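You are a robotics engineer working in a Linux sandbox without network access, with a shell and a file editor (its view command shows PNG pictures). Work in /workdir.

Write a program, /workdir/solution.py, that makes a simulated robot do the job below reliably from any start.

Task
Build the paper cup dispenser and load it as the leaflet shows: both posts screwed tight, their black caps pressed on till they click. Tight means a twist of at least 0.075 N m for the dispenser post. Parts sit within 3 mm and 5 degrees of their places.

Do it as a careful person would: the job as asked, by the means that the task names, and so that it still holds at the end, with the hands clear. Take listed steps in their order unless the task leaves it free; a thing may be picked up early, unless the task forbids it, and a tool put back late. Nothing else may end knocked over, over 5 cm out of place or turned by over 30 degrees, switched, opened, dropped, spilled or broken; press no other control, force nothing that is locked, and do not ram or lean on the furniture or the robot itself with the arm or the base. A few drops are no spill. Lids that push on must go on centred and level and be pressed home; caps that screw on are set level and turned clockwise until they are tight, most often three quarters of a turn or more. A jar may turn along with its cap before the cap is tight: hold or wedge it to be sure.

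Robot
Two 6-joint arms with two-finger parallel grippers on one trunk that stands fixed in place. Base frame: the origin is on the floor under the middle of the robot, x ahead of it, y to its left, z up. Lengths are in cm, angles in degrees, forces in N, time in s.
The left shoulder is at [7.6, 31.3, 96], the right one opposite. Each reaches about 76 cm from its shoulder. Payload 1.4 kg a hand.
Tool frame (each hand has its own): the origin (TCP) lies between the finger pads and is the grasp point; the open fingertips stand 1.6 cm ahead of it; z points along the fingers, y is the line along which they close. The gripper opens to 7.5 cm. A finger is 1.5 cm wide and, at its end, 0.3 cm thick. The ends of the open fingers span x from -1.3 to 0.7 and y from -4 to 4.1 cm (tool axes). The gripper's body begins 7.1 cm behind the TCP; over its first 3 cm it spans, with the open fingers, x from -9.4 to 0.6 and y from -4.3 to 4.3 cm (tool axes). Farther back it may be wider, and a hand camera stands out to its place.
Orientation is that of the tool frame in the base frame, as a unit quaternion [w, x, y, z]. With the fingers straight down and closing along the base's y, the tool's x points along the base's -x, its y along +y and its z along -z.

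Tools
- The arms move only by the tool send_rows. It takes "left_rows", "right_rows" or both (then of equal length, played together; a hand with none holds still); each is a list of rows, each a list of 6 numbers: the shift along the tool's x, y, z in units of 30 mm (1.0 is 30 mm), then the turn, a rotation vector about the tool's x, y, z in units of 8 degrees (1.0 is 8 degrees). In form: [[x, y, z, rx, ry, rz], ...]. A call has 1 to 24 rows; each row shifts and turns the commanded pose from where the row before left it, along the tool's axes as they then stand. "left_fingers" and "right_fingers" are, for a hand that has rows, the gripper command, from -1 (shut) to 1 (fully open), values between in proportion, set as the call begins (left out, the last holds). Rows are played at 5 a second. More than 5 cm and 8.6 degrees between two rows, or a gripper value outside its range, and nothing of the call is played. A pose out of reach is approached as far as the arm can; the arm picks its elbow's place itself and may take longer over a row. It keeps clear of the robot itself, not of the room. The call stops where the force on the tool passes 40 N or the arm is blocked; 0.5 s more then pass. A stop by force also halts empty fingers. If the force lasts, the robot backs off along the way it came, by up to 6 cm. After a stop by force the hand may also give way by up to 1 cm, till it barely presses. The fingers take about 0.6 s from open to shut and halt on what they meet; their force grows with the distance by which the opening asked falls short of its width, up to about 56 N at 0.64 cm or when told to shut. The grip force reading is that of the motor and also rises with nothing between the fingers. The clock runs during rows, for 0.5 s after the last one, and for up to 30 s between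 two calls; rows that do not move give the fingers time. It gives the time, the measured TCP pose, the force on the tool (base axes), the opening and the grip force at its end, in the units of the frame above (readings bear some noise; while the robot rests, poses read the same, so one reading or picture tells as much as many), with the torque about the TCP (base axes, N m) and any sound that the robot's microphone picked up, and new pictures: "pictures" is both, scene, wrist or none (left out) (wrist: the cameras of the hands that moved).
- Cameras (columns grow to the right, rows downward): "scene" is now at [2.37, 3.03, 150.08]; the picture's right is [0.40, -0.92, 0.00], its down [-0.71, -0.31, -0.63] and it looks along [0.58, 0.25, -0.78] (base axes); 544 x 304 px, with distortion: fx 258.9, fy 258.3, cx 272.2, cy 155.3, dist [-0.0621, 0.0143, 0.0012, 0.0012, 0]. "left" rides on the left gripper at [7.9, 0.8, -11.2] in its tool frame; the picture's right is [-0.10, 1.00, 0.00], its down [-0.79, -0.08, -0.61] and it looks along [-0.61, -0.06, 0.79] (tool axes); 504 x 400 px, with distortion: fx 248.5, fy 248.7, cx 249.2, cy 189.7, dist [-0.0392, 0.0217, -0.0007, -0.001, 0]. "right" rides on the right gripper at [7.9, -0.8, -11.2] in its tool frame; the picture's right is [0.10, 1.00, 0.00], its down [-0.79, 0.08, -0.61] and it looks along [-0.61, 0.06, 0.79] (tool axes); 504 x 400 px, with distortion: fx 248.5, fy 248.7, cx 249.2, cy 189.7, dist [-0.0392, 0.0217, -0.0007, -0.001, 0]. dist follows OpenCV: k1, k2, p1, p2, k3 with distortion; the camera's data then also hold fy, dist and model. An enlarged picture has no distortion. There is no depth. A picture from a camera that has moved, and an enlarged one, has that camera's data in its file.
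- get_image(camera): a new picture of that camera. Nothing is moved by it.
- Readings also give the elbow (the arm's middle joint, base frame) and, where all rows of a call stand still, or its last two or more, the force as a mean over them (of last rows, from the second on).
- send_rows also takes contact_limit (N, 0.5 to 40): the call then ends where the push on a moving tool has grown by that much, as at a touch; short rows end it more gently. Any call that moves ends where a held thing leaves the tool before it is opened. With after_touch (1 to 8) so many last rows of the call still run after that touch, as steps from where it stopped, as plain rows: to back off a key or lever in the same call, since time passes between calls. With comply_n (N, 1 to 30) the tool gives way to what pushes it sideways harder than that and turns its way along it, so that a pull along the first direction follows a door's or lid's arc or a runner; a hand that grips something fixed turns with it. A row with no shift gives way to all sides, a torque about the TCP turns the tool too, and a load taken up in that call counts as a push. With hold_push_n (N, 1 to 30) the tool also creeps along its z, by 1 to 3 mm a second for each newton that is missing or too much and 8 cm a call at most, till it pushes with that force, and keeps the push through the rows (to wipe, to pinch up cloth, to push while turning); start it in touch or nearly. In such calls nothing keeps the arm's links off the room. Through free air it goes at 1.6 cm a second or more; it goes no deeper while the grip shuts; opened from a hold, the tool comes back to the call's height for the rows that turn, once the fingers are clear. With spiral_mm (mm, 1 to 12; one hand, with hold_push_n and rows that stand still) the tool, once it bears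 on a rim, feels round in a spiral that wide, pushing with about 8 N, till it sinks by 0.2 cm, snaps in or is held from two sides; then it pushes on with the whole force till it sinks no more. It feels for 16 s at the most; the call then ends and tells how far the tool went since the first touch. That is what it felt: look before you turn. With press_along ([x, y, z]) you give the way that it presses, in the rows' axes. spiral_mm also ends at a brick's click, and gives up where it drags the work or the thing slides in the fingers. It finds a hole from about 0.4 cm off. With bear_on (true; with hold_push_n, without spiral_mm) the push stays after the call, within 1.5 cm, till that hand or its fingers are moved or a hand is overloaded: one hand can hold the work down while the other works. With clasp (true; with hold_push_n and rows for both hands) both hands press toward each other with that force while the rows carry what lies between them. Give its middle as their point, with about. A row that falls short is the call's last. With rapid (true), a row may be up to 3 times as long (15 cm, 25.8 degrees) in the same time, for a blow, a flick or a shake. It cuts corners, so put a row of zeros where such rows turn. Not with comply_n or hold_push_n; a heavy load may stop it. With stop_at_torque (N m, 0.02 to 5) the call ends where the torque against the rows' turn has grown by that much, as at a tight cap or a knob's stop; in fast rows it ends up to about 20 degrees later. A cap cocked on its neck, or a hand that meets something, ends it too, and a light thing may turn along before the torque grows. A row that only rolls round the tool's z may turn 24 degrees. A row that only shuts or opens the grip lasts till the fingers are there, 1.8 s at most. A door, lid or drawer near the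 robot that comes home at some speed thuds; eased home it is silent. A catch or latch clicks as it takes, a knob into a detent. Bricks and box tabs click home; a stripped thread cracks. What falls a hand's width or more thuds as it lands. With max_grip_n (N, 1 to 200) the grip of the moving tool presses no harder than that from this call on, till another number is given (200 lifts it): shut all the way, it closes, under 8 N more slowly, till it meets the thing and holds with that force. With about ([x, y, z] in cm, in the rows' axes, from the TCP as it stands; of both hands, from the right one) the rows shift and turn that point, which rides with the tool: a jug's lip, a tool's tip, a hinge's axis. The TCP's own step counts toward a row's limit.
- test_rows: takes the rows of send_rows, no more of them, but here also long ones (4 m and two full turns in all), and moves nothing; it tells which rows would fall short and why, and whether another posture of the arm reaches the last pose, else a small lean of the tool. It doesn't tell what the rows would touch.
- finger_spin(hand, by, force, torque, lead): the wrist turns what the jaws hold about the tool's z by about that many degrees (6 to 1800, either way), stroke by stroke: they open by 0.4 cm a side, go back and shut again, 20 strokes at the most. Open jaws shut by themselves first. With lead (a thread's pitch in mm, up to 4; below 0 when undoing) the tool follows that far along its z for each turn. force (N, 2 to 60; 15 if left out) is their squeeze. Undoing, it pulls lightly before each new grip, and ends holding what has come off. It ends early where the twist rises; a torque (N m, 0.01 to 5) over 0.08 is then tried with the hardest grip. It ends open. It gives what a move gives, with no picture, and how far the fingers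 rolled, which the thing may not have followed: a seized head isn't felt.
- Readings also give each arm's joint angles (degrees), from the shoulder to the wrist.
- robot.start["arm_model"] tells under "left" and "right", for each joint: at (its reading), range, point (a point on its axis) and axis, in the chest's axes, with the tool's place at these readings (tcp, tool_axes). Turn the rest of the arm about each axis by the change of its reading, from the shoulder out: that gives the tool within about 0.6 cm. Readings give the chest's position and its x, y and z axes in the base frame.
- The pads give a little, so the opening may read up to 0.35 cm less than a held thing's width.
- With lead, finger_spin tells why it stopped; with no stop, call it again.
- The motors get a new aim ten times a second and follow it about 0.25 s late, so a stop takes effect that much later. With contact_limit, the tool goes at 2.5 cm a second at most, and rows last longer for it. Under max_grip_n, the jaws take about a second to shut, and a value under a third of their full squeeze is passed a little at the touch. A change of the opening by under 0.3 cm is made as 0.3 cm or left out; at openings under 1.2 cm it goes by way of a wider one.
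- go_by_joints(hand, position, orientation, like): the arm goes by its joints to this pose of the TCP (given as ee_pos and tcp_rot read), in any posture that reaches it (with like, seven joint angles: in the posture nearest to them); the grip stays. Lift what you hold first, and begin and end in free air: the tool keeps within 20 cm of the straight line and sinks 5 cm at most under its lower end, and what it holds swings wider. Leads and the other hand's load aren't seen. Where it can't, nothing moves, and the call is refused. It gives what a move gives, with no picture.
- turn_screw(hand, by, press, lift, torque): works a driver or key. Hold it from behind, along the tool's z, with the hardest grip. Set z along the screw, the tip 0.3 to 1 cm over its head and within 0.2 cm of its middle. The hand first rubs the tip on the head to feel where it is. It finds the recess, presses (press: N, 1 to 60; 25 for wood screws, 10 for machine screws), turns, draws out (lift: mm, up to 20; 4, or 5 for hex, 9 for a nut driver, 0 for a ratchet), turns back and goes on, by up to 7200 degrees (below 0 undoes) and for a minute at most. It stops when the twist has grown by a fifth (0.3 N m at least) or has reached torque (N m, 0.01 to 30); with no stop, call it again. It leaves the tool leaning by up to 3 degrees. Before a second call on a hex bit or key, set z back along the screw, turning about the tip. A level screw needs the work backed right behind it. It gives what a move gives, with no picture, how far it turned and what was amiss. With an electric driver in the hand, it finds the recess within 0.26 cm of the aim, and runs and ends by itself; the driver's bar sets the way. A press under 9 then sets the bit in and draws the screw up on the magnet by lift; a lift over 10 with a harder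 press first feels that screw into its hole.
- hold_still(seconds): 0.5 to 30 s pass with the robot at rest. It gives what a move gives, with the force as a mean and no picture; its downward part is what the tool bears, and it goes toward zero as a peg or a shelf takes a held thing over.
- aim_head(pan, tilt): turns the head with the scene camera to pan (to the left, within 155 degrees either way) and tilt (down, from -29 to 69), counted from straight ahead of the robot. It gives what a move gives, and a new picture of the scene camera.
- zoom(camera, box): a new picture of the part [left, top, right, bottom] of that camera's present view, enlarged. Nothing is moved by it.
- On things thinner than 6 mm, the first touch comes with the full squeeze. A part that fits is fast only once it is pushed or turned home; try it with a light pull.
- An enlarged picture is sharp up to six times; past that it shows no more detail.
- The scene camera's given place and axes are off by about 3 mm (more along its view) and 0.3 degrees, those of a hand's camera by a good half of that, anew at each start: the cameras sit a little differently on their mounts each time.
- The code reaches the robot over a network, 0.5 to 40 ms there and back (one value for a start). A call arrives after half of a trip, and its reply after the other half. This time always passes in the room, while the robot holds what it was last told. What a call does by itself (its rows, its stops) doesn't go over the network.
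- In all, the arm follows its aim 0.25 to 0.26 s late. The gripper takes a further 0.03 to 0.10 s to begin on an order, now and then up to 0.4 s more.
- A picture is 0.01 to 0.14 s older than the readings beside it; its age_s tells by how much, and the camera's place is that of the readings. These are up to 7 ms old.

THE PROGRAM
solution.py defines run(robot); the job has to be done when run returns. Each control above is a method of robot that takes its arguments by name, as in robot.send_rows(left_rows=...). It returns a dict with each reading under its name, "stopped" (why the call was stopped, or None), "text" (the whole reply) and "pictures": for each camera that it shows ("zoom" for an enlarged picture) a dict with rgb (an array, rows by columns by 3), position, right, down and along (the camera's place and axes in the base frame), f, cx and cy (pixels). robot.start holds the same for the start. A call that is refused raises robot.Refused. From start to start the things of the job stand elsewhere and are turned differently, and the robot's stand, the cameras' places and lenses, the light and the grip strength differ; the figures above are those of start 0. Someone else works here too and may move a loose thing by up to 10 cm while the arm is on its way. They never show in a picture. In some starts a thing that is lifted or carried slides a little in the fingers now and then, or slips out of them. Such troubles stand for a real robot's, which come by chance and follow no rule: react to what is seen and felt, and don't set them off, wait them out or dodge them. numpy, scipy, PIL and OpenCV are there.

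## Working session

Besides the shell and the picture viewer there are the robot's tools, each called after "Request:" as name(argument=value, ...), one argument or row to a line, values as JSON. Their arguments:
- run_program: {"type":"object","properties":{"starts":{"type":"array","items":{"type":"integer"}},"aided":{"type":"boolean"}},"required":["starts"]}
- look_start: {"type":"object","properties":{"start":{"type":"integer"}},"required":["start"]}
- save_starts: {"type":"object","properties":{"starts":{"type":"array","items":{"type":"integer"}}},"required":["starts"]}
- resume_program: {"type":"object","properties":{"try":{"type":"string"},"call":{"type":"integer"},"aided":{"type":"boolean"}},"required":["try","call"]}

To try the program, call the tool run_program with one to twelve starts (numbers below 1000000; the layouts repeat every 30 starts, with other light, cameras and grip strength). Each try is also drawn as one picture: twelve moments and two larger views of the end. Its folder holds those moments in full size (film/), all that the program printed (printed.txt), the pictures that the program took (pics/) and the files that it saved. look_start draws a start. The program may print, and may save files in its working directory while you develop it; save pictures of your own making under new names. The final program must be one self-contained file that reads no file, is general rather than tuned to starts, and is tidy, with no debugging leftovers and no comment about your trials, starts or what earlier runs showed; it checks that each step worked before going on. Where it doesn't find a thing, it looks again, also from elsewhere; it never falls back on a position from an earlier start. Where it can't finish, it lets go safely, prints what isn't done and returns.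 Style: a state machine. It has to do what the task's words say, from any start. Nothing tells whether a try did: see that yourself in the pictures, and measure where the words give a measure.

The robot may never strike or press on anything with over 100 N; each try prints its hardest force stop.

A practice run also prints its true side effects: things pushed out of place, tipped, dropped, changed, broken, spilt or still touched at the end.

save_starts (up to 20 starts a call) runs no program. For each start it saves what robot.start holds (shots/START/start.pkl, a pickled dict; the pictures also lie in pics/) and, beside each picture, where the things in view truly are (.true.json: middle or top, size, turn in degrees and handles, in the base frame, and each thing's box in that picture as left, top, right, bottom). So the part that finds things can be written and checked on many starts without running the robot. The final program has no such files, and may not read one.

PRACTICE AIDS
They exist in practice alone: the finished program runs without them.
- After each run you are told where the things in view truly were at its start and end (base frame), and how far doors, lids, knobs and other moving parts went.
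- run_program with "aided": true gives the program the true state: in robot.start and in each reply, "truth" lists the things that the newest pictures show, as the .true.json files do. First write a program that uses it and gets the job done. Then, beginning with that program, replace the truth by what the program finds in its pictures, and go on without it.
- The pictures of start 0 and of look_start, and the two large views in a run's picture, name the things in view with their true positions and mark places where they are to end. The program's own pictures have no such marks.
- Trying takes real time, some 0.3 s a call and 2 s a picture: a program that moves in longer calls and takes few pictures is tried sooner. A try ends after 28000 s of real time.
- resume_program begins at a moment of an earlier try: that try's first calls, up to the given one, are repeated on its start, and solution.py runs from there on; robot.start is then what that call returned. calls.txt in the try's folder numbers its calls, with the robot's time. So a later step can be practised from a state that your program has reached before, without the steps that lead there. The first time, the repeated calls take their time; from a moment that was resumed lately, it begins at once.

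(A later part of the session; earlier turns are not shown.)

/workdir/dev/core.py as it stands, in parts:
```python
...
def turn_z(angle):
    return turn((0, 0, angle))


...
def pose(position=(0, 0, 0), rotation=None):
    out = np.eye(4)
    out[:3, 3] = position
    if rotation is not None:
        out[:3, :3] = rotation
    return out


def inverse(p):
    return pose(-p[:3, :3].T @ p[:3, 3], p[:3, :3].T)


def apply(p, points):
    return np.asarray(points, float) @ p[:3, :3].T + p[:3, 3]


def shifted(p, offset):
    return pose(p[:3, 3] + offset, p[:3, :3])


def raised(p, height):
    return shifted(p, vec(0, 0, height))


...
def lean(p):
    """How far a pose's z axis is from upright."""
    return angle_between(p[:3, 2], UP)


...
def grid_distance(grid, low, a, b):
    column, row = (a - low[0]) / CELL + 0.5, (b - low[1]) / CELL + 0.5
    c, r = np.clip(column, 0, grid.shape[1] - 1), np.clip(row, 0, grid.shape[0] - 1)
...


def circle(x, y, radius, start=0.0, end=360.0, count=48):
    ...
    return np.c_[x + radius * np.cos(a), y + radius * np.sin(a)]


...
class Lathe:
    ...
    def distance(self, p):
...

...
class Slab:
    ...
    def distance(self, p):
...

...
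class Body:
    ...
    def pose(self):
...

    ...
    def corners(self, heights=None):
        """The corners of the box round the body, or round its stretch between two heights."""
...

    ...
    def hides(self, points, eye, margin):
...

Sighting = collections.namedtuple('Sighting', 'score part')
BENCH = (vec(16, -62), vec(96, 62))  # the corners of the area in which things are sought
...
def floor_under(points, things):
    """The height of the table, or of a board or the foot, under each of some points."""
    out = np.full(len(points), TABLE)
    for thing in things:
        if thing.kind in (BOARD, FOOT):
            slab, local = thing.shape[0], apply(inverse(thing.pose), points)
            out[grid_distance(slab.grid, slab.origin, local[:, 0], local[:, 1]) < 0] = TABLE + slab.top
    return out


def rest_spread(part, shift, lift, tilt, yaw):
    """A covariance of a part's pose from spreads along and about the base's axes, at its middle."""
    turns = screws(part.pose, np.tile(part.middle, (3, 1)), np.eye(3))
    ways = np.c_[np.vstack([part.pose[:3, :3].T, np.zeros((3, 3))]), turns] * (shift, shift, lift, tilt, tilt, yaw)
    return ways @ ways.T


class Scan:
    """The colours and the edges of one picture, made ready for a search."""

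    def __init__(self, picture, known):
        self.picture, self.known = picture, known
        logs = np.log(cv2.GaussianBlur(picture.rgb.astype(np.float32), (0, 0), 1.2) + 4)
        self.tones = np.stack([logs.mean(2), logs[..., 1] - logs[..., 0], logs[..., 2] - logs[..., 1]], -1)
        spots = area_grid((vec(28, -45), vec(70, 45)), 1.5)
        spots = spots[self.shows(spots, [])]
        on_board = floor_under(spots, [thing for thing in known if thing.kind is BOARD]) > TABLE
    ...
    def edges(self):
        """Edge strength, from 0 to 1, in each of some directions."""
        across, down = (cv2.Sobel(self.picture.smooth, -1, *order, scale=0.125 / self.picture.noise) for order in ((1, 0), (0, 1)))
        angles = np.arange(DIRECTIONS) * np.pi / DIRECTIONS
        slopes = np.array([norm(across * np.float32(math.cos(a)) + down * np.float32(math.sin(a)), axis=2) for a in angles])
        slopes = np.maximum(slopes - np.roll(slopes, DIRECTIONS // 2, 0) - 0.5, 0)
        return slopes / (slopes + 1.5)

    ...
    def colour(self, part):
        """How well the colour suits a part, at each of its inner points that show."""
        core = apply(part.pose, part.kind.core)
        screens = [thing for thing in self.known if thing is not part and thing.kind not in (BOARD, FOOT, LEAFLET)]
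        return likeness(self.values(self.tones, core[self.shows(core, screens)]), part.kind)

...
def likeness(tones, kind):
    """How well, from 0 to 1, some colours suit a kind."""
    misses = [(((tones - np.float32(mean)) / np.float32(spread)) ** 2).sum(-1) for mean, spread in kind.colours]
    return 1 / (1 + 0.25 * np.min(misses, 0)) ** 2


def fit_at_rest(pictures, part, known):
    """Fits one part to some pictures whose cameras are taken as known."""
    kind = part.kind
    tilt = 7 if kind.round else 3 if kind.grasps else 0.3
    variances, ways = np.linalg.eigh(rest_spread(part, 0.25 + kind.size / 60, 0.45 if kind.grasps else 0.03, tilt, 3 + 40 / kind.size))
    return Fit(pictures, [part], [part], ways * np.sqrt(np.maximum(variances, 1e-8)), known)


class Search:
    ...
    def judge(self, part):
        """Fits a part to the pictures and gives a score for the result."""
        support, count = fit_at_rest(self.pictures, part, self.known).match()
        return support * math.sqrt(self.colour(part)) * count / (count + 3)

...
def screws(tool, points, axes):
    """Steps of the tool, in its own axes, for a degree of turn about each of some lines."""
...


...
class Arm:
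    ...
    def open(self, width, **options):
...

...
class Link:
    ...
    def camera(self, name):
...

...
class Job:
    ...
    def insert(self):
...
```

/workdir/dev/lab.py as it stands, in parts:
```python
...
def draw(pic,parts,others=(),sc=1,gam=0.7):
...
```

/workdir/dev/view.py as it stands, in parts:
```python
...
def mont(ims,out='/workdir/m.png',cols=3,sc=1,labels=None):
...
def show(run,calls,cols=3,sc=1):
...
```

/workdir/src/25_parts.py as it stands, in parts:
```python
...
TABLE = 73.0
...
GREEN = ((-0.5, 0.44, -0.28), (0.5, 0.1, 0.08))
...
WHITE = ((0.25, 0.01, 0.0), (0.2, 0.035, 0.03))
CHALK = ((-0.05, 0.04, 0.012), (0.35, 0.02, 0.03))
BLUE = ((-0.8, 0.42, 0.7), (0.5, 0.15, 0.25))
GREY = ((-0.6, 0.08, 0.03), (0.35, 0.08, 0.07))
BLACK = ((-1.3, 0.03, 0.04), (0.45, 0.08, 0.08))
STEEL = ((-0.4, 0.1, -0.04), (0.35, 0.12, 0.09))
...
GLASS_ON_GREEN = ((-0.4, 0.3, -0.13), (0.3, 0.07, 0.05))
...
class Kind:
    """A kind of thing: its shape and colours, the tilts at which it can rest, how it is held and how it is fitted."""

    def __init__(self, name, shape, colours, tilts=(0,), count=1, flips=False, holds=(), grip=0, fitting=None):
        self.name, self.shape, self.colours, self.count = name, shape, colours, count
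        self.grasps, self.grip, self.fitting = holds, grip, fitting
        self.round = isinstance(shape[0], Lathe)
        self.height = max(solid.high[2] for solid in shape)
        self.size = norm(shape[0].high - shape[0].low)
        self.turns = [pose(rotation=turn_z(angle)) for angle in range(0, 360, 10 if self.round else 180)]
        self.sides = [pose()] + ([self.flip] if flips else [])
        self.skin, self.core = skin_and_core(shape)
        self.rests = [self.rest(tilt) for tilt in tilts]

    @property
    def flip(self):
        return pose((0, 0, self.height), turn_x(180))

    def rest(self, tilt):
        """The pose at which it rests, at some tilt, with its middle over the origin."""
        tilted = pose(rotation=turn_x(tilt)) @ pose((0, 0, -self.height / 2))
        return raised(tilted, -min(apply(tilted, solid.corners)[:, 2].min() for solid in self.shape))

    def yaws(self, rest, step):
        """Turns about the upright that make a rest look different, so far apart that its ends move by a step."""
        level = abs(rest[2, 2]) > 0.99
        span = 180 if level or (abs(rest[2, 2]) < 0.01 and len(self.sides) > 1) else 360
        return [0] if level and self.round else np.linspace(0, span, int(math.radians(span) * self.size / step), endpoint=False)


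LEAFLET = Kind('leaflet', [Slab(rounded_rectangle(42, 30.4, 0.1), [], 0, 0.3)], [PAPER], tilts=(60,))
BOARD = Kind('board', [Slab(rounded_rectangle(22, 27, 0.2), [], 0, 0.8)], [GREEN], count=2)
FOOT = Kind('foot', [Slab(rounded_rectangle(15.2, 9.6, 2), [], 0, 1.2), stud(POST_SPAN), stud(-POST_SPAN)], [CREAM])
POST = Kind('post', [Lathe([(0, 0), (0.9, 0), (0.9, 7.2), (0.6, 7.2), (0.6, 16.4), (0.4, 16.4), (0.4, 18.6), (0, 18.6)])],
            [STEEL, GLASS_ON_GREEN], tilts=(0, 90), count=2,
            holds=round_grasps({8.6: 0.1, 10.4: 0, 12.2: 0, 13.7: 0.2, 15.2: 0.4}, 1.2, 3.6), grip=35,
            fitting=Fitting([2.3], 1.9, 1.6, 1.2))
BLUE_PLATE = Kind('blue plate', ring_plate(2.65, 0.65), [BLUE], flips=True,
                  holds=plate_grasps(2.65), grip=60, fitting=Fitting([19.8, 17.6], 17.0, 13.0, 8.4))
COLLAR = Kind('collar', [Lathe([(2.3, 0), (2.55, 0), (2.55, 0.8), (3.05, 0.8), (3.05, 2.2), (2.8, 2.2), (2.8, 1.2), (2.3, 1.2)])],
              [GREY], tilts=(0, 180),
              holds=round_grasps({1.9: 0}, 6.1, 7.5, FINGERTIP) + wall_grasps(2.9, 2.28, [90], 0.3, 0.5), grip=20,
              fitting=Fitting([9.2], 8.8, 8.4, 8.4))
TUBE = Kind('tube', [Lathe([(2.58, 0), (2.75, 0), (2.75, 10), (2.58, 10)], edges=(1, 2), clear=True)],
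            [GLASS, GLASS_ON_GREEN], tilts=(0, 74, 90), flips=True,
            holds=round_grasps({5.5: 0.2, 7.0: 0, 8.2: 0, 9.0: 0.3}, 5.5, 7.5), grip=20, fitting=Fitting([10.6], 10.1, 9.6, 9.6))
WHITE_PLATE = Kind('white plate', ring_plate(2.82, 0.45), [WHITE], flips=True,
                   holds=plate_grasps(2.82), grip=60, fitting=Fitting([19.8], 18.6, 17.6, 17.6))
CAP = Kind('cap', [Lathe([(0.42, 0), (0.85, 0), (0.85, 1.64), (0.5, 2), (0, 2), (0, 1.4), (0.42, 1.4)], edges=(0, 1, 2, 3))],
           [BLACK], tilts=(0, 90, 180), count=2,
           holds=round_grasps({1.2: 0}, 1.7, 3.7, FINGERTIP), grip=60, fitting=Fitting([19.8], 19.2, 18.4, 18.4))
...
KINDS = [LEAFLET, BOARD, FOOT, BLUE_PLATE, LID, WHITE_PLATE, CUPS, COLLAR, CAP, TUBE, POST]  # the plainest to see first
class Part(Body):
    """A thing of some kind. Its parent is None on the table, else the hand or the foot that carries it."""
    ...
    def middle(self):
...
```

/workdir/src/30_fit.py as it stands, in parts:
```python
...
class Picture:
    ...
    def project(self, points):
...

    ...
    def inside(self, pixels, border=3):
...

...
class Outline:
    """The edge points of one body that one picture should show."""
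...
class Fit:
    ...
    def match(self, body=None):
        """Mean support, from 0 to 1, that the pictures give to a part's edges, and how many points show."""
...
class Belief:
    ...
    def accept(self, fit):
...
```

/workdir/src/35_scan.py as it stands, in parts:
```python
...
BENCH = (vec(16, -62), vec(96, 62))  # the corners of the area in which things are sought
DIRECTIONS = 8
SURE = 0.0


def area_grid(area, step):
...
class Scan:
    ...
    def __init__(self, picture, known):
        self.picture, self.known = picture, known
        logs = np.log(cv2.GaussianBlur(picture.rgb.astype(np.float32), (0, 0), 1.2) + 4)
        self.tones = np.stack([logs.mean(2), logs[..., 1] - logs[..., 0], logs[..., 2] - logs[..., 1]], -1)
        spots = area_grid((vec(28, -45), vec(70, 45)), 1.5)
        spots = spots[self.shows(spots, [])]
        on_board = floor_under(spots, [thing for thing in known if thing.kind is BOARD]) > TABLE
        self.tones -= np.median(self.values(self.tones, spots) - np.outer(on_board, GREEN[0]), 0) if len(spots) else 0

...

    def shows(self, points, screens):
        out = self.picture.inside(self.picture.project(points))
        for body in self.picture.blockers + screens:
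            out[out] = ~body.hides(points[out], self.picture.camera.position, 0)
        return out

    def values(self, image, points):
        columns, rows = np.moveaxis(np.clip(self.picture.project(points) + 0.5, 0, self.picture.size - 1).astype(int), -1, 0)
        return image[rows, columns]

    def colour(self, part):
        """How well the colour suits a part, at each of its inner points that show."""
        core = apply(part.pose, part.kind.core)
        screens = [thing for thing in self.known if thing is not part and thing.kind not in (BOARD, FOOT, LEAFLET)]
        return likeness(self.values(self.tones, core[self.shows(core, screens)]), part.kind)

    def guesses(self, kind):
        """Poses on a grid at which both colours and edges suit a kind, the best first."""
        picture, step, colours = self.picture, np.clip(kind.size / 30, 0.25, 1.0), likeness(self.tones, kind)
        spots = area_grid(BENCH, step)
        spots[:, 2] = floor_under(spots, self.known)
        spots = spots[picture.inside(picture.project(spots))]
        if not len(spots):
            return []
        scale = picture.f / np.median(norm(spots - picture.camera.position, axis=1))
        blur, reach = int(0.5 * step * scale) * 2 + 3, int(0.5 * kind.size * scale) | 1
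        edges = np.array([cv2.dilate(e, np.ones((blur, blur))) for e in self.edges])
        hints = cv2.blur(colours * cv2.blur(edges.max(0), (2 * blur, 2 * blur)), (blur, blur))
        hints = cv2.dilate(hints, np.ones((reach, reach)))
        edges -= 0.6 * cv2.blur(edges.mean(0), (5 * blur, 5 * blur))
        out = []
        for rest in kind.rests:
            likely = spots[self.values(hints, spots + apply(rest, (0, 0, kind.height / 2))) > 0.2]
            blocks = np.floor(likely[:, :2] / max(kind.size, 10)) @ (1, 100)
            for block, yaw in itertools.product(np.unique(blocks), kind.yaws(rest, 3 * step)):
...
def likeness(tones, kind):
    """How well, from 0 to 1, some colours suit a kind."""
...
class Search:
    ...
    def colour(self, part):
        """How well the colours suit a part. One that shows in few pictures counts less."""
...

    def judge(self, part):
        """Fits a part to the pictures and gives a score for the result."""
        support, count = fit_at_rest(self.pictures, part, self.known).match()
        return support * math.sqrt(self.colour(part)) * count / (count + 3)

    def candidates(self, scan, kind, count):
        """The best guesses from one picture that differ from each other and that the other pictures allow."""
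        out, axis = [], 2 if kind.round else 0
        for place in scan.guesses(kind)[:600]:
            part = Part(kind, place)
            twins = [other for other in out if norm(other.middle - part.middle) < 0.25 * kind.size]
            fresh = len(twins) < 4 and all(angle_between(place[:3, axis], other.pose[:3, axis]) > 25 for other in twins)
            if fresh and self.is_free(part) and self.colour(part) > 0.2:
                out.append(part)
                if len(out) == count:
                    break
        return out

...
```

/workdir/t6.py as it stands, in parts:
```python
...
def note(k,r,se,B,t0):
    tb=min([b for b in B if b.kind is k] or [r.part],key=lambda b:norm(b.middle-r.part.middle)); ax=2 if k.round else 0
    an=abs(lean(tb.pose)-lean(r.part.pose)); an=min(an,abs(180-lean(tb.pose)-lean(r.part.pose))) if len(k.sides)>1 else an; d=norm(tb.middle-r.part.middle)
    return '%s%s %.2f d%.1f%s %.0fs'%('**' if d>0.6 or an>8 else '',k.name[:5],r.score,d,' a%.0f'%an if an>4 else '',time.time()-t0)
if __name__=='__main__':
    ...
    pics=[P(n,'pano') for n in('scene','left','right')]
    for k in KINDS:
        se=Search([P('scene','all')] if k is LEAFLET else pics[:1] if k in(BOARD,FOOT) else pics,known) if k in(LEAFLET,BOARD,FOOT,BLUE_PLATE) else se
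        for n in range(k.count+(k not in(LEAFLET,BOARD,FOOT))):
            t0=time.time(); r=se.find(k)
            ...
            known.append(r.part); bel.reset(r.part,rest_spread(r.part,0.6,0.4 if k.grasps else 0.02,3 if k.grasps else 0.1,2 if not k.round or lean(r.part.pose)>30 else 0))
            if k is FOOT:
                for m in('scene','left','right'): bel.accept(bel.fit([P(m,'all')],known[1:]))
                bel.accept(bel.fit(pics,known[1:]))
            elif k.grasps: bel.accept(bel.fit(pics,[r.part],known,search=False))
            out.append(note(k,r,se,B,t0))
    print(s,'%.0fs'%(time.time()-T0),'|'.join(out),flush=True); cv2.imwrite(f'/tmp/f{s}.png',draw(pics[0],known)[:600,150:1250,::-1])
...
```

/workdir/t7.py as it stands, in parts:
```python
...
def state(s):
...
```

```bash
cd /workdir && python - <<'E'
s=open('src/35_scan.py').read()
s=s.replace('''        self.picture, self.known = picture, known
        logs =''','''        self.picture, self.known, self.masks = picture, known, {}
        logs =''')
s=s.replace("spots = spots[self.shows(spots, [])]","spots = spots[self.shows(spots, picture.blockers)]")
a=s.index("    def shows(self"); b=s.index("    def values(self")
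s=s[:a]+'''    @property
    def screens(self):
        """The hands, and the known things that others don't stand on or lean against."""
        return self.picture.blockers + [thing for thing in self.known if thing.kind not in (BOARD, FOOT, LEAFLET)]

    def covered(self, bodies):
        """A coarse mask of the pixels that some bodies fill."""
        picture = self.picture
        pixels = np.stack(np.meshgrid(*[np.arange(COARSE / 2, side + COARSE / 2, COARSE) for side in picture.size]), -1)
        eye = picture.camera.position
        for body in bodies:
            if body not in self.masks:
                self.masks[body] = body.hides(eye + 150 * picture.ray(pixels.reshape(-1, 2)), eye, 0.1).reshape(pixels.shape[:2])
        return sum((self.masks[body] for body in bodies), np.zeros(pixels.shape[:2], np.uint8)) > 0

    def unexplained(self):
        """A mask of the pixels that belong neither to a screen nor to the rim of a board or of the foot."""
        out = np.kron(~self.covered(self.screens), np.ones((COARSE, COARSE), np.float32))[:self.tones.shape[0], :self.tones.shape[1]].copy()
        for thing in self.known:
            if thing.kind in (BOARD, FOOT):
                for pixel in Outline(self.picture, thing, pitch=2).pixels:
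                    cv2.circle(out, np.rint(pixel).astype(int).tolist(), 3, 0, -1)
        return out

    def shows(self, points, screens):
        pixels = self.picture.project(points)
        out = self.picture.inside(pixels)
        columns, rows = (pixels[out] // COARSE).astype(int).T
        out[out] = ~self.covered(screens)[rows, columns]
        return out

'''+s[b:]
s=s.replace('''        screens = [thing for thing in self.known if thing is not part and thing.kind not in (BOARD, FOOT, LEAFLET)]
        return likeness(self.values(self.tones, core[self.shows(core, screens)]), part.kind)''','''        return likeness(self.values(self.tones, core[self.shows(core, self.screens)]), part.kind)''')
s=s.replace("edges = np.array([cv2.dilate(e, np.ones((blur, blur))) for e in self.edges])","edges = np.array([cv2.dilate(e, np.ones((blur, blur))) for e in self.edges * self.unexplained()])")
s=s.replace("DIRECTIONS = 8\nSURE = 0.0\n","DIRECTIONS = 8\nCOARSE = 5  # pixels to a cell of a mask\nSURE = 0.3\n")
a=s.index("    def colour(self, part):\n        \"\"\"How well the colours suit a part. One"); b=s.index("    def judge(self")
s=s[:a]+'''    def colour(self, part):
        """How well the colours suit a part. One that shows in a single picture of several counts less."""
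        values = np.concatenate([scan.colour(part) for scan in self.scans])
        shown = min(len(values) / len(part.kind.core) / (0.55 * len(self.scans)), 1)
        return values.mean() * shown ** 3 if shown else 0.0

'''+s[b:]
s=s.replace("self.colour(part) > 0.2","self.colour(part) > 0.12")
open('src/35_scan.py','w').write(s)
s=open('src/25_parts.py').read()
s=s.replace("[STEEL, GLASS_ON_GREEN], tilts","[STEEL, GLASS_ON_GREEN, GREEN], tilts").replace("BLACK = ((-1.3, 0.03, 0.04), (0.45, 0.08, 0.08))","BLACK = ((-1.35, 0.05, 0.06), (0.5, 0.09, 0.08))").replace("CHALK = ((-0.05, 0.04, 0.012), (0.35, 0.02, 0.03))","CHALK = ((-0.1, 0.05, 0.02), (0.35, 0.025, 0.035))")
open('src/25_parts.py','w').write(s)
s=open('t6.py').read()
s=s.replace("d>0.6 or an>8","d>1.5 or an>12").replace("""            elif k.grasps: bel.accept(bel.fit(pics,[r.part],known,search=False))""","""            elif k.grasps: bel.accept(bel.fit(pics,[r.part],known))""").replace("'%s%s %.2f d%.1f%s %.0fs'%('**' if d>1.5 or an>12 else '',k.name[:5],r.score,d,' a%.0f'%an if an>4 else '',time.time()-t0)","'%s%s %.2f%s%s'%('**' if d>1.5 or an>12 else '',k.name[:3],r.score,' d%.1f'%d if d>1.2 else '',' a%.0f'%an if an>4 else '')")
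open('t6.py','w').write(s)
E
export OMP_NUM_THREADS=1 OPENBLAS_NUM_THREADS=1; python -c "import sys; sys.path.insert(0,'dev'); import lab"; (python t6.py 62 64 78 65 > /tmp/a.txt 2>&1 & python t6.py 63 68 89 84 > /tmp/b.txt 2>&1; wait); cat /tmp/a.txt /tmp/b.txt
```

```text
Still running in the background as job /tmp/bash_jobs.1000/a28df2d191d9 (pid 4822).
```

```bash
cd /workdir; cat /tmp/a.txt /tmp/b.txt; ls /tmp/bash_jobs.1000/a28df2d191d9; cat /tmp/bash_jobs.1000/a28df2d191d9/rc 2>/dev/null; ps aux | grep t6 | head; free -m
```

```text
62 164s lea 0.70|**boa 0.68 d49.8|boa 0.65|foo 0.63|blu 0.59 /0.10|lid 0.50 /0.10|whi 0.63 /0.28|cup 0.42 /0.21|col 0.54 /0.17|cap 0.47|cap 0.42 /0.25|tub 0.27 /0.18|pos 0.46|pos 0.39 /0.23
64 166s lea 0.64|boa 0.62|boa 0.60 d1.2|foo 0.58|blu 0.28 /0.09|lid 0.48 /0.15|**whi 0.29 d49.4 /0.35|cup 0.43 /0.20|col 0.59 /0.16|cap 0.46|**cap 0.24 d34.5 a91 /0.22|tub 0.28 /0.13|pos 0.43|pos 0.41 /0.25
78 163s lea 0.54|boa 0.67|boa 0.67|foo 0.62|blu 0.30 /0.08|**lid 0.34 a177 /0.16|whi 0.26 /0.22|cup 0.37 /0.22|col 0.59 /0.16|cap 0.40|cap 0.40 /0.32|tub 0.32 /0.20|pos 0.44|pos 0.40 /0.27
65 172s lea 0.67|boa 0.69|boa 0.63|foo 0.56|blu 0.63 /0.10|lid 0.53 /0.23|whi 0.68 /0.31|cup 0.36 /0.15|col 0.59 /0.30|cap 0.50|cap 0.41 /0.31|tub 0.35 /0.14|pos 0.49|pos 0.48 /0.20
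63 145s lea 0.56|boa 0.63|boa 0.61|foo 0.66|blu 0.58 /0.10|lid 0.50 /0.00|whi 0.63 /0.28|cup 0.44 /0.15|col 0.53 /0.18|cap 0.48|cap 0.33 /0.30|tub 0.32 /0.21|pos 0.46|pos 0.39 /0.30
68 159s lea 0.65|boa 0.60|boa 0.57|foo 0.56|blu 0.59 /0.10|lid 0.48 /0.00|whi 0.61 /0.31|cup 0.42 /0.16|col 0.53 /0.13|cap 0.36 a5|cap 0.33 a5 /0.33|tub 0.26 /0.17|pos 0.42|pos 0.35 /0.23
89 184s lea 0.68|boa 0.65|boa 0.63|foo 0.64|blu 0.51 /0.22|lid 0.50 /0.00|whi 0.62 /0.30|**cup 0.23 d3.1 a59 /0.18|col 0.49 /0.23|cap 0.40|cap 0.33 /0.29|tub 0.28 /0.16|pos 0.46|pos 0.41 /0.27
84 140s lea 0.61|boa 0.58|boa 0.69|foo 0.64|blu 0.49 /0.10|**lid 0.37 a178 /0.17|whi 0.55 /0.36|cup 0.34 /0.13|col 0.53 /0.21|cap 0.44|cap 0.41 /0.31|tub 0.31 /0.12|pos 0.48|pos 0.42 /0.27
pid
rc
stderr
stdout
waiter
0
agent     4855  0.0  0.0   4320  2696 ?        S    01:33   0:00 grep t6
               total        used        free      shared  buff/cache   available
Mem:            3984         237        3830          13          82        3747
Swap:              0           0           0
```

```bash
cd /workdir && export OMP_NUM_THREADS=1; cat > t9.py <<'E'
from t7 import *
S,link,P,known=state(64)
mont([draw(P(c,'pano'),known,sc=1)[:620] for c in('left','right')],cols=2,sc=0.95,out='m0.png')
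E
python t9.py & python t7.py 68:cap:2 78:cap:2 84:lid:0 89:cups:0 63:post:2; wait
```

```text
68:cap:2 [[38.0, 17.0, 73.8], [38.2, -18.6, 73.8]]
  0.33 col 0.64 [ 26.97 -38.64  73.72] lean 90
  0.30 col 0.75 [ 26.98 -33.78  74.2 ] lean 72
  0.25 col 0.49 [27.57 41.11 73.49] lean 91
78:cap:2 [[33.4, 26.2, 73.8], [40.1, -18.3, 74.8]]
  0.32 col 0.28 [ 85.14 -18.02  73.86] lean 89
  0.31 col 0.27 [ 86.08 -17.54  73.5 ] lean 89
  0.31 col 0.21 [ 88.36 -16.44  74.18] lean 87
84:lid:0 [[41.3, -7.6, 75.2]]
  0.56 col 0.70 [41.08 -8.28 75.68] lean 2
  0.37 col 0.71 [41.07 -8.29 74.61] lean 178
  0.28 col 0.63 [41.13 -8.28 75.16] lean 131
89:cups:0 [[66.9, -9.1, 76.5]]
  0.37 col 0.43 [66.77 -9.57 76.8 ] lean 70
  0.21 col 0.34 [72.7  -6.28 75.78] lean 91
  0.21 col 0.34 [ 70.85 -10.03  74.99] lean 88
63:post:2 [[58.3, 32.6, 83.1], [57.8, -30.5, 83.1]]
  0.30 col 0.86 [49.32 15.8  73.52] lean 92
  0.23 col 0.91 [47.22 16.11 73.75] lean 89
  0.20 col 0.39 [69.76 -2.34 73.77] lean 94
```

View /workdir/m0.png

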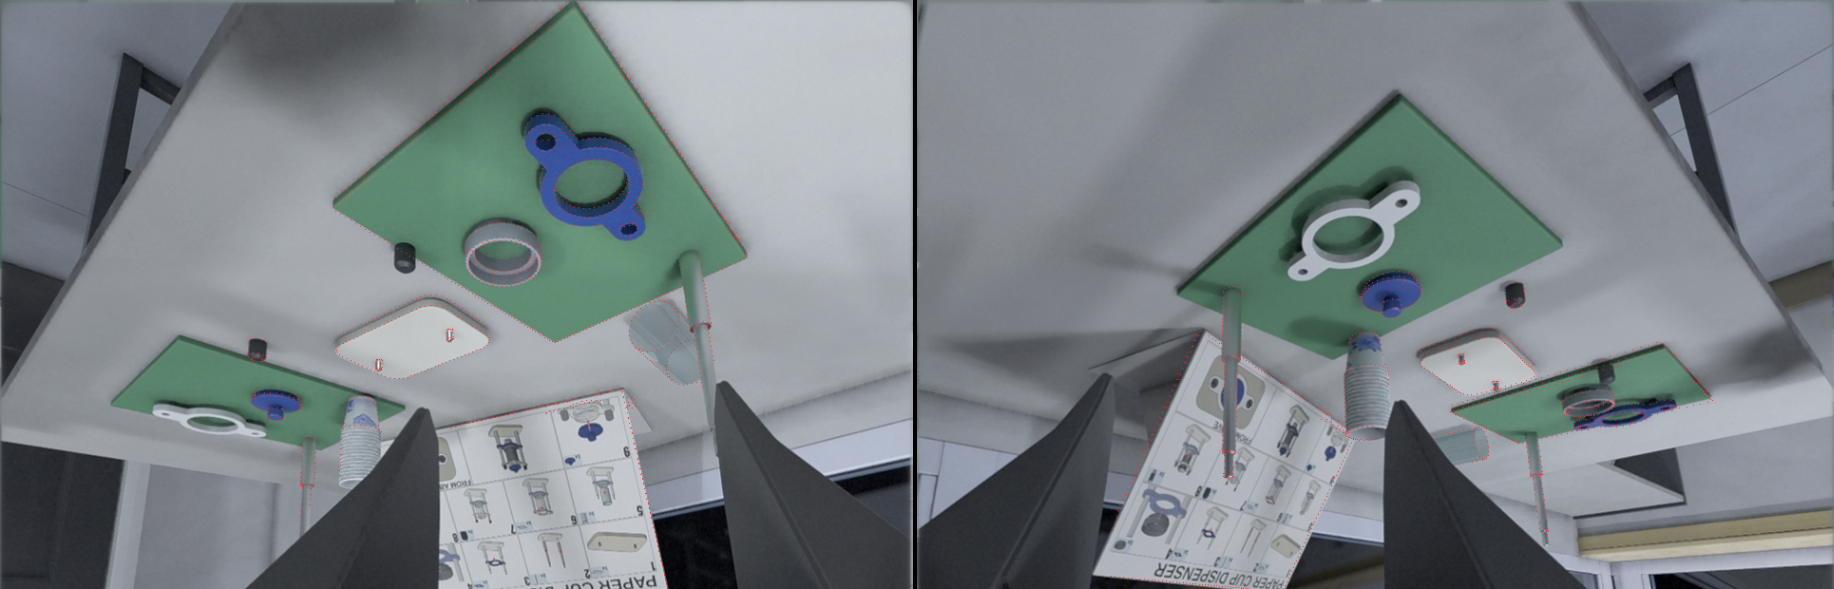

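View /workdir/m.png

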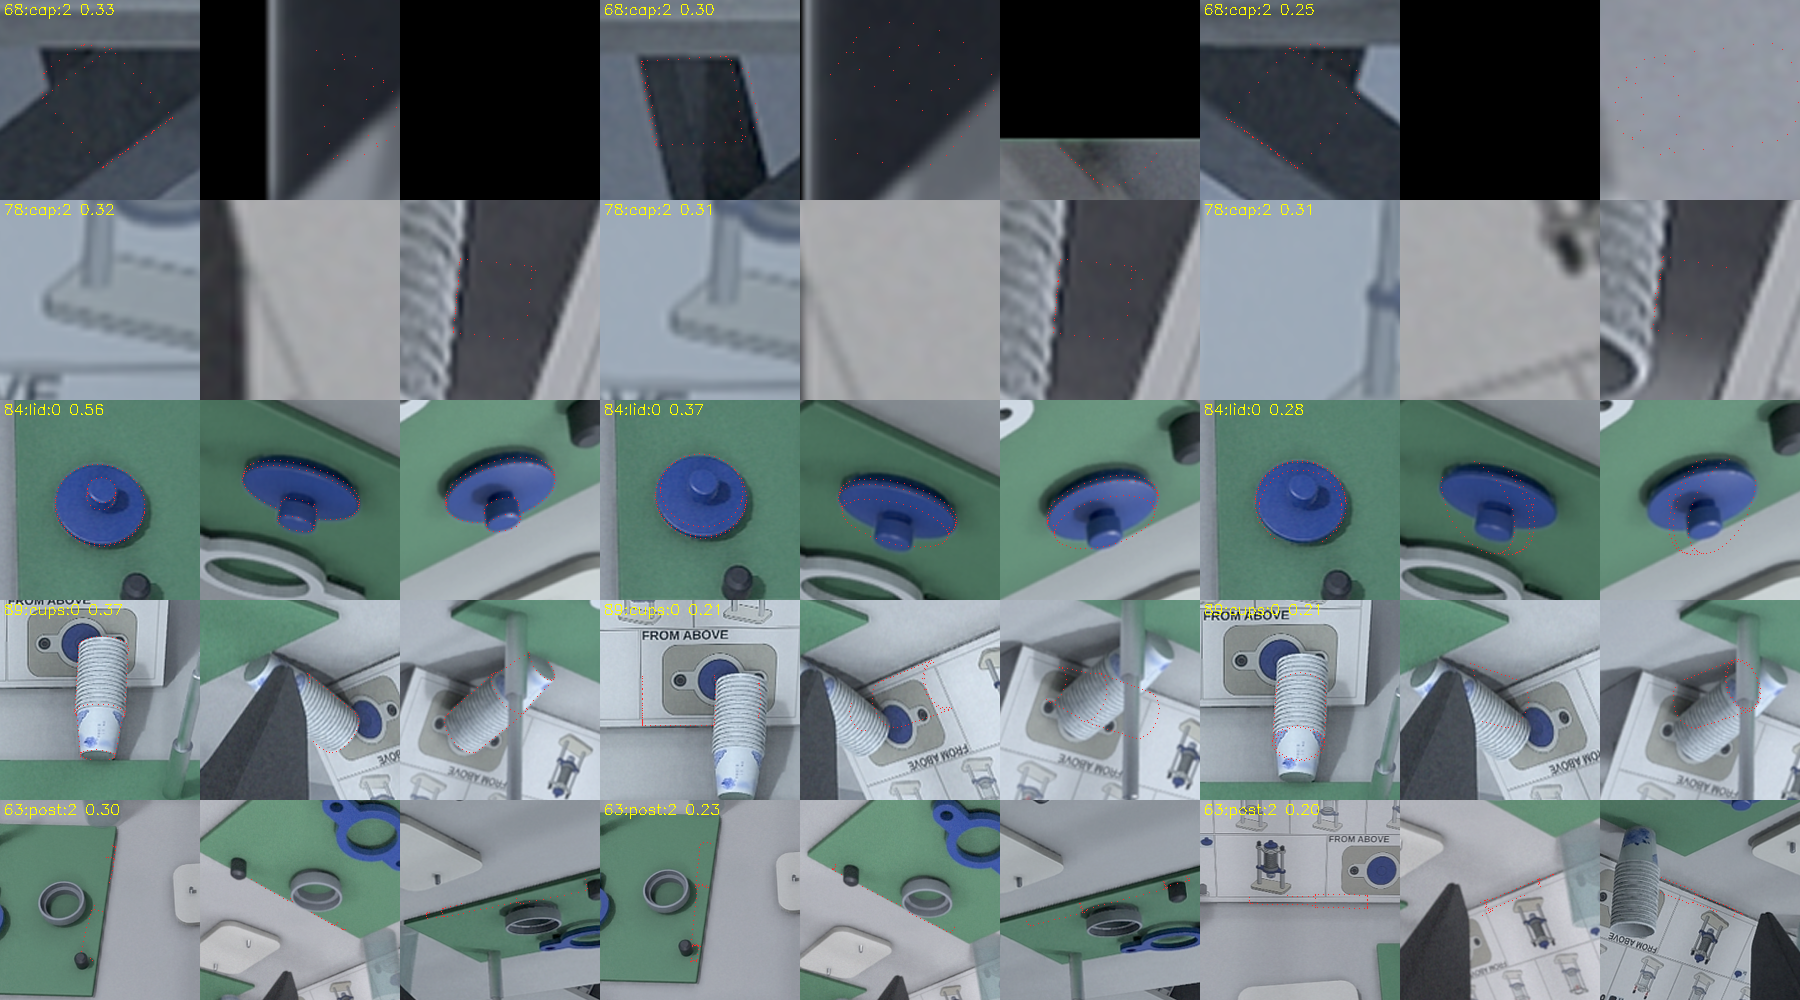

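```bash
cd /workdir && cat > src/35_scan.py <<'E'
# ---------------------------------------------------------------- finding things

Sighting = collections.namedtuple('Sighting', 'score part')
BENCH = (vec(14, -62), vec(94, 62))  # the corners of the area in which things are sought
DIRECTIONS = 8
COARSE = 6  # pixels to a cell of a mask
SURE, DOUBTFUL = 0.3, 0.2  # scores of sightings


def area_grid(area, step):
    return np.stack(np.meshgrid(*[np.arange(a, b, step) for a, b in zip(*area)], [TABLE]), -1).reshape(-1, 3)


def floor_under(points, things):
    """The height of the table, or of a board or the foot, under each of some points."""
    out = np.full(len(points), TABLE)
    for thing in things:
        if thing.kind in (BOARD, FOOT):
            slab, local = thing.shape[0], apply(inverse(thing.pose), points)
            out[grid_distance(slab.grid, slab.origin, local[:, 0], local[:, 1]) < 0] = TABLE + slab.top
    return out


def rest_spread(part, shift, lift, tilt, yaw):
    """A covariance of a part's pose from spreads along and about the base's axes, at its middle."""
    turns = screws(part.pose, np.tile(part.middle, (3, 1)), np.eye(3))
    ways = np.c_[np.vstack([part.pose[:3, :3].T, np.zeros((3, 3))]), turns] * (shift, shift, lift, tilt, tilt, yaw)
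    if part.kind.round:
        ways[5] = 0
    return ways @ ways.T


def likeness(tones, kind):
    """How well, from 0 to 1, some colours suit a kind."""
    misses = [(((tones - np.float32(mean)) / np.float32(spread)) ** 2).sum(-1) for mean, spread in kind.colours]
    return 1 / (1 + 0.25 * np.min(misses, 0)) ** 2


def fit_at_rest(pictures, part, known):
    """Fits one part to some pictures whose cameras are taken as known."""
    kind = part.kind
    tilt = 6 if kind.round else 2 if kind.grasps else 0.3
    variances, ways = np.linalg.eigh(rest_spread(part, 0.2 + kind.size / 70, 0.3 if kind.grasps else 0.03, tilt, 3 + 30 / kind.size))
    return Fit(pictures, [part], [part], ways * np.sqrt(np.maximum(variances, 1e-8)), known)


class Scan:
    """The colours and the edges of one picture, made ready for a search."""

    def __init__(self, picture, known):
        self.picture, self.known, self.masks = picture, known, {}
        logs = np.log(cv2.GaussianBlur(picture.rgb.astype(np.float32), (0, 0), 1.2) + 4)
        self.tones = np.stack([logs.mean(2), logs[..., 1] - logs[..., 0], logs[..., 2] - logs[..., 1]], -1)
        spots = area_grid((vec(28, -45), vec(70, 45)), 1.5)
        spots = spots[self.shows(spots, self.covered(picture.blockers))]
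        on_board = floor_under(spots, [thing for thing in known if thing.kind is BOARD]) > TABLE
        self.tones -= np.median(self.values(self.tones, spots) - np.outer(on_board, GREEN[0]), 0) if len(spots) else 0
        self.scale = picture.f / (np.median(norm(spots - picture.camera.position, axis=1)) if len(spots) else 50)

    @functools.cached_property
    def slopes(self):
        """Edge strength, from 0 to 1, in each of some directions."""
        across, down = (cv2.Sobel(self.picture.smooth, -1, *order, scale=0.125 / self.picture.noise) for order in ((1, 0), (0, 1)))
        squares = [np.einsum('ijk,ijk->ij', a, b) for a, b in ((across, across), (across, down), (down, down))]
        weights = [(math.cos(a) ** 2, math.sin(2 * a), math.sin(a) ** 2) for a in np.arange(DIRECTIONS) * np.pi / DIRECTIONS]
        slopes = np.sqrt(np.abs(np.tensordot(np.float32(weights), squares, 1)))
        slopes = np.maximum(slopes - np.roll(slopes, DIRECTIONS // 2, 0) - 0.5, 0)
        return slopes / (slopes + 1.5)

    def covered(self, bodies):
        """A coarse mask of the pixels that some bodies fill."""
        picture, eye = self.picture, self.picture.camera.position
        pixels = np.stack(np.meshgrid(*[np.arange(COARSE / 2, side + COARSE / 2, COARSE) for side in picture.size]), -1)
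        for body in bodies:
            if body not in self.masks:
                self.masks[body] = body.hides(eye + 150 * picture.ray(pixels.reshape(-1, 2)), eye, 0.1).reshape(pixels.shape[:2])
        return sum((self.masks[body] for body in bodies), np.zeros(pixels.shape[:2], np.uint8)) > 0

    def shows(self, points, mask):
        pixels = self.picture.project(points)
        out = self.picture.inside(pixels)
        columns, rows = (pixels[out] // COARSE).astype(int).T
        out[out] = ~mask[rows, columns]
        return out

    def values(self, image, points, *layer):
        columns, rows = np.moveaxis(np.clip(self.picture.project(points) + 0.5, 0, self.picture.size - 1).astype(int), -1, 0)
        return image[(*layer, rows, columns)]

    def prepare(self, kind):
        """Gets ready for one kind. The hands, the known parts and the rims of boards and foot are masked."""
        self.mask = self.covered(self.picture.blockers + [thing for thing in self.known if thing.kind.grasps])
        free = cv2.resize(np.float32(~self.mask), None, fx=COARSE, fy=COARSE, interpolation=cv2.INTER_NEAREST)
        for thing in self.known:
            if thing.kind in (BOARD, FOOT):
                for pixel in Outline(self.picture, thing, pitch=2, screened=False).pixels:
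                    cv2.circle(free, np.rint(pixel).astype(int).tolist(), 3, 0, -1)
        self.blur = int(0.5 * kind.step * self.scale) * 2 + 3
        self.colours = likeness(self.tones, kind)
        slopes = self.slopes * free[:self.tones.shape[0], :self.tones.shape[1]]
        self.edges = np.array([cv2.dilate(layer, np.ones((self.blur, self.blur))) for layer in slopes])
        self.hints = cv2.blur(self.colours * cv2.blur(self.edges.max(0), (2 * self.blur,) * 2), (self.blur,) * 2)
        self.edges -= 0.6 * cv2.blur(self.edges.mean(0), (5 * self.blur,) * 2)

    def colour(self, part):
        """How well the colour suits a part, at each of its inner points that show."""
        core = apply(part.pose, part.kind.core)
        return likeness(self.values(self.tones, core[self.shows(core, self.mask)]), part.kind)

    def edginess(self, part, shifts):
        """The strength of the edges along a part's outline, for each of some shifts of it and each point that shows."""
        outline = Outline(self.picture, part, pitch=max(part.kind.size * self.scale / 18, 3), screened=False)
        ways = np.rint(np.arctan2(outline.across[:, 1], outline.across[:, 0]) * DIRECTIONS / np.pi).astype(int) % DIRECTIONS
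        shown = self.shows(outline.points, self.mask) if len(shifts) == 1 else slice(None)
        return self.values(self.edges, outline.points[shown] + shifts[:, None], ways[shown])

    def guesses(self, kind, spots):
        """Parts, resting on some of the spots, that suit both colours and edges, the best first."""
        spots, out = spots[self.picture.inside(self.picture.project(spots))], []
        reach = int(0.5 * kind.size * self.scale) | 1
        hints = cv2.dilate(self.hints, np.ones((reach, reach)))
        for rest in kind.rests:
            likely = spots[self.values(hints, spots + apply(rest, (0, 0, kind.height / 2))) > 0.2]
            blocks = np.floor(likely[:, :2] / max(kind.size, 10)) @ (1, 100)
            for block, yaw in itertools.product(np.unique(blocks), kind.yaws(rest, 3 * kind.step)):
                near = likely[blocks == block]
                part, shifts = Part(kind, pose(near.mean(0), turn_z(yaw)) @ rest), near - near.mean(0)
                colour = self.values(self.colours, apply(part.pose, kind.core[:20]) + shifts[:, None]).mean(1)
                shifts, colour = shifts[colour > 0.3], colour[colour > 0.3]
                if len(shifts):
                    edges = self.edginess(part, shifts)
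                    scores = edges.sum(1) / (edges.shape[1] + 4) * np.sqrt(colour)
                    out += [(scores[k], Part(kind, shifted(part.pose, shifts[k]))) for k in np.argsort(-scores)[:3]]
        return [part for _, part in sorted(out, key=lambda guess: -guess[0])]

    def front_edge(self, before):
        """The x of the table's front edge: the first long line across the picture, from some x toward the robot."""
        xs, ys = np.arange(before, BENCH[0][0], -0.1), np.linspace(-35, 35, 140)
        lines = np.stack(np.broadcast_arrays(xs[:, None, None] + np.linspace(-0.06, 0.06, 41)[:, None] * ys, ys, TABLE), -1)
        strength = self.values(self.slopes, lines, DIRECTIONS // 2).mean(2).max(1)
        return xs[np.argmax(strength > 0.35)] if strength.max() > 0.35 else xs[-1]


class Search:
    """Looks for things at rest in some pictures that were taken at one moment, the first by the scene camera."""

    def __init__(self, pictures, known, front=BENCH[0][0]):
        self.pictures, self.known, self.front = pictures, known, front
        self.scans = [Scan(picture, known) for picture in pictures]

    def is_free(self, part):
        """Whether a part is on the table, before the leaflet and inside no known thing."""
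        core, eye = apply(part.pose, part.kind.core), self.pictures[0].camera.position
        clashes = [thing.hides(core, eye, -0.05) if thing.kind is LEAFLET else thing.distance(core) < 0.1
                   for thing in self.known if thing.kind is not BOARD]
        return part.middle[0] > self.front and all(clash.mean() < 0.25 for clash in clashes)

    def colour(self, part):
        """How well the colours suit a part. One that shows in a single picture of several counts less."""
        values = np.concatenate([scan.colour(part) for scan in self.scans])
        shown = min(len(values) / len(part.kind.core) / (0.55 * len(self.scans)), 1)
        return values.mean() * shown ** 2 if shown else 0.0

    def promise(self, part):
        """A quick score of a guess, by all pictures."""
        colour = self.colour(part)
        if colour < 0.12 or not self.is_free(part):
            return 0.0
        edges = np.hstack([scan.edginess(part, np.zeros((1, 3))) for scan in self.scans])
        return edges.sum() / (edges.size + 4) * math.sqrt(colour)

    def judge(self, part):
        """Fits a part to the pictures and gives a score for the result."""
        support, count = fit_at_rest(self.pictures, part, self.known).match()
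        return support * math.sqrt(self.colour(part)) * count / (count + 3) * self.is_free(part)

    def find(self, kind):
        """The best sighting of a kind that is none of the known things."""
        spots = area_grid((vec(self.front, BENCH[0][1]), BENCH[1]), kind.step)
        spots[:, 2] = floor_under(spots, self.known)
        for scan in self.scans:
            scan.prepare(kind)
        sightings = [Sighting(0, None)]
        for scan in self.scans:
            guesses = distinct(scan.guesses(kind, spots)[:1500], 150, 0.08, 10)
            for part in distinct(sorted(guesses, key=self.promise, reverse=True), 8, 0.2, 25):
                sightings.append(Sighting(self.judge(part), part))
            best = max(sightings, key=lambda sighting: sighting.score)
            if best.score > SURE:
                break
        self.last = sorted(sightings, key=lambda s: -s.score)
        return best


def distinct(parts, count, share, angle):
    """The first so many parts that differ from those before them by a share of their size or by some angle."""
    out, middles, axes = [], np.zeros((0, 3)), np.zeros((0, 3))
    for part in parts:
        axis = part.pose[:3, 2 if part.kind.round else 0]
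        alike = (norm(middles - part.middle, axis=1) < 0.3 + share * part.kind.size) & (axes @ axis > math.cos(math.radians(angle)))
        if not (alike & (np.abs(middles[:, 2] - part.middle[2]) < 0.5)).any():
            out.append(part)
            middles, axes = np.vstack([middles, part.middle]), np.vstack([axes, axis])
        if len(out) == count:
            break
    return out
E
python - <<'E'
s=open('/workdir/src/25_parts.py').read()
s=s.replace("count=1, flips=False, holds=()","lifts=(0,), count=1, flips=False, holds=()")
s=s.replace("self.rests = [self.rest(tilt) for tilt in tilts]","self.rests = [raised(self.rest(tilt), lift) for tilt in tilts for lift in lifts]")
s=s.replace("        self.size = norm(shape[0].high - shape[0].low)\n","        self.size = norm(shape[0].high - shape[0].low)\n        self.step = np.clip(self.size / 30, 0.25, 1.2)  # of the grid on which it is sought\n")
s=s.replace("[BLUE], flips=True,","[BLUE], lifts=(0, 0.8), flips=True,").replace("[WHITE], flips=True,","[WHITE], lifts=(0, 0.8), flips=True,")
s=s.replace("its shape and colours, the tilts at which it can rest","its shape and colours, the tilts and heights at which it can rest")
open('/workdir/src/25_parts.py','w').write(s)
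s=open('/workdir/t6.py').read()
s=s.replace("else pics,known) if k in(LEAFLET,BOARD,FOOT,BLUE_PLATE) else se","else pics,known,front) if k in(LEAFLET,BOARD,FOOT,BLUE_PLATE) else se")
s=s.replace("    for k in KINDS:\n","    front=14\n    for k in KINDS:\n")
s=s.replace("            if k is FOOT:\n","            if k is FOOT:\n                front=se.scans[0].front_edge(min(t.corners()[:,0].min() for t in known)-1); out.append('front %.1f'%front)\n")
s=s.replace("k.count+(k not in(LEAFLET,BOARD,FOOT))","k.count+(k in(CAP,POST))").replace("out.append(note(k,r,se,B,t0))","out.append(note(k,r,se,B,t0)+'(%.2f)'%max([x.score for x in se.last if x.part and (norm(x.part.middle-r.part.middle)>1 or abs(lean(x.part.pose)-lean(r.part.pose))>20)] or [0])*(k.count==1 and bool(k.grasps)))")
open('/workdir/t6.py','w').write(s)
E
export OMP_NUM_THREADS=1 OPENBLAS_NUM_THREADS=1; python -c "import sys; sys.path.insert(0,'dev'); import lab"; (python -m cProfile -o /tmp/p.out t6.py 64 78 > /tmp/a.txt 2>&1 & python t6.py 89 84 68 > /tmp/b.txt 2>&1; wait); cat /tmp/a.txt /tmp/b.txt; python -c "
import pstats; pstats.Stats('/tmp/p.out').sort_stats('cumtime').print_stats(26)" | tail -30 | cut -c1-130
```

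```text
64 76s lea 0.64|boa 0.62|boa 0.60 d1.2|front 24.7|foo 0.59|blu 0.61(0.29)|lid 0.49(0.36)|whi 0.59(0.23)|cup 0.47(0.19)|col 0.58(0.28)|cap 0.50|cap 0.37 /0.22|tub 0.28(0.16)|pos 0.46|pos 0.42 /0.27
78 78s lea 0.55|boa 0.67|boa 0.67|front 25.1|foo 0.62|blu 0.60(0.29)|lid 0.46(0.34)|whi 0.52(0.20)|cup 0.38(0.25)|col 0.59(0.29)|cap 0.31 a6|**cap 0.35 a178 /0.27|tub 0.32(0.22)|pos 0.44|pos 0.40 /0.27
89 67s lea 0.68|boa 0.65|boa 0.63|front 25.2|foo 0.64|blu 0.51(0.27)|lid 0.50(0.31)|whi 0.63(0.25)|cup 0.38(0.20)|col 0.49(0.24)|cap 0.36 a7|**cap 0.33 a175 /0.28|tub 0.28(0.15)|pos 0.46|pos 0.41 /0.27
84 61s lea 0.60|boa 0.59|boa 0.58|front 25.4|foo 0.66|blu 0.55(0.28)|lid 0.51(0.36)|whi 0.66(0.11)|cup 0.36(0.21)|col 0.52(0.27)|cap 0.45|cap 0.45 /0.22|tub 0.29(0.12)|pos 0.50|pos 0.42 /0.37
68 60s lea 0.65|boa 0.61|boa 0.57|front 29.9|foo 0.56|blu 0.59(0.16)|lid 0.48(0.34)|whi 0.61(0.26)|cup 0.42(0.26)|col 0.53(0.31)|cap 0.44|cap 0.43 /0.17|tub 0.26(0.17)|pos 0.42|pos 0.35 /0.30

   ncalls  tottime  percall  cumtime  percall filename:lineno(function)
    434/1    0.003    0.000  154.892  154.892 {built-in method builtins.exec}
        1    0.008    0.008  154.892  154.892 t6.py:1(<module>)
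       32    0.055    0.002  151.405    4.731 /workdir/dev/core.py:895(find)
       42    9.741    0.232  125.814    2.996 /workdir/dev/core.py:835(guesses)
    56121   10.500    0.000   93.543    0.002 /workdir/dev/core.py:828(edginess)
   155029   11.582    0.000   62.454    0.000 /workdir/dev/core.py:804(values)
    59299    3.696    0.000   50.540    0.001 /workdir/dev/core.py:523(__init__)
   360960   23.519    0.000   42.058    0.000 /workdir/dev/core.py:499(project)
   521794    5.370    0.000   18.173    0.000 /workdir/dev/core.py:189(edges)
  1022522   17.960    0.000   18.151    0.000 /workdir/dev/core.py:86(apply)
   113888    0.383    0.000   15.077    0.000 /workdir/dev/core.py:323(hides)
   137801    5.090    0.000   13.238    0.000 /workdir/dev/core.py:268(blocked)
170824/144905    0.127    0.000   11.557    0.000 {built-in method builtins.sorted}
     6182    0.032    0.000   11.431    0.002 /workdir/dev/core.py:882(promise)
   366162    0.156    0.000   10.170    0.000 {method 'clip' of 'numpy.ndarray' objects}
      364    0.006    0.000    9.973    0.027 /workdir/dev/core.py:612(__init__)
     1092    0.332    0.000    9.966    0.009 /workdir/dev/core.py:622(improve)
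      336    0.003    0.000    9.219    0.027 /workdir/dev/core.py:890(judge)
      336    0.004    0.000    8.963    0.027 /workdir/dev/core.py:757(fit_at_rest)
  1324528    6.930    0.000    6.930    0.000 {method 'reduce' of 'numpy.ufunc' objects}
    83487    0.049    0.000    5.264    0.000 /workdir/dev/core.py:224(edges)
    71632    0.917    0.000    5.215    0.000 /workdir/dev/core.py:161(along_outline)
```

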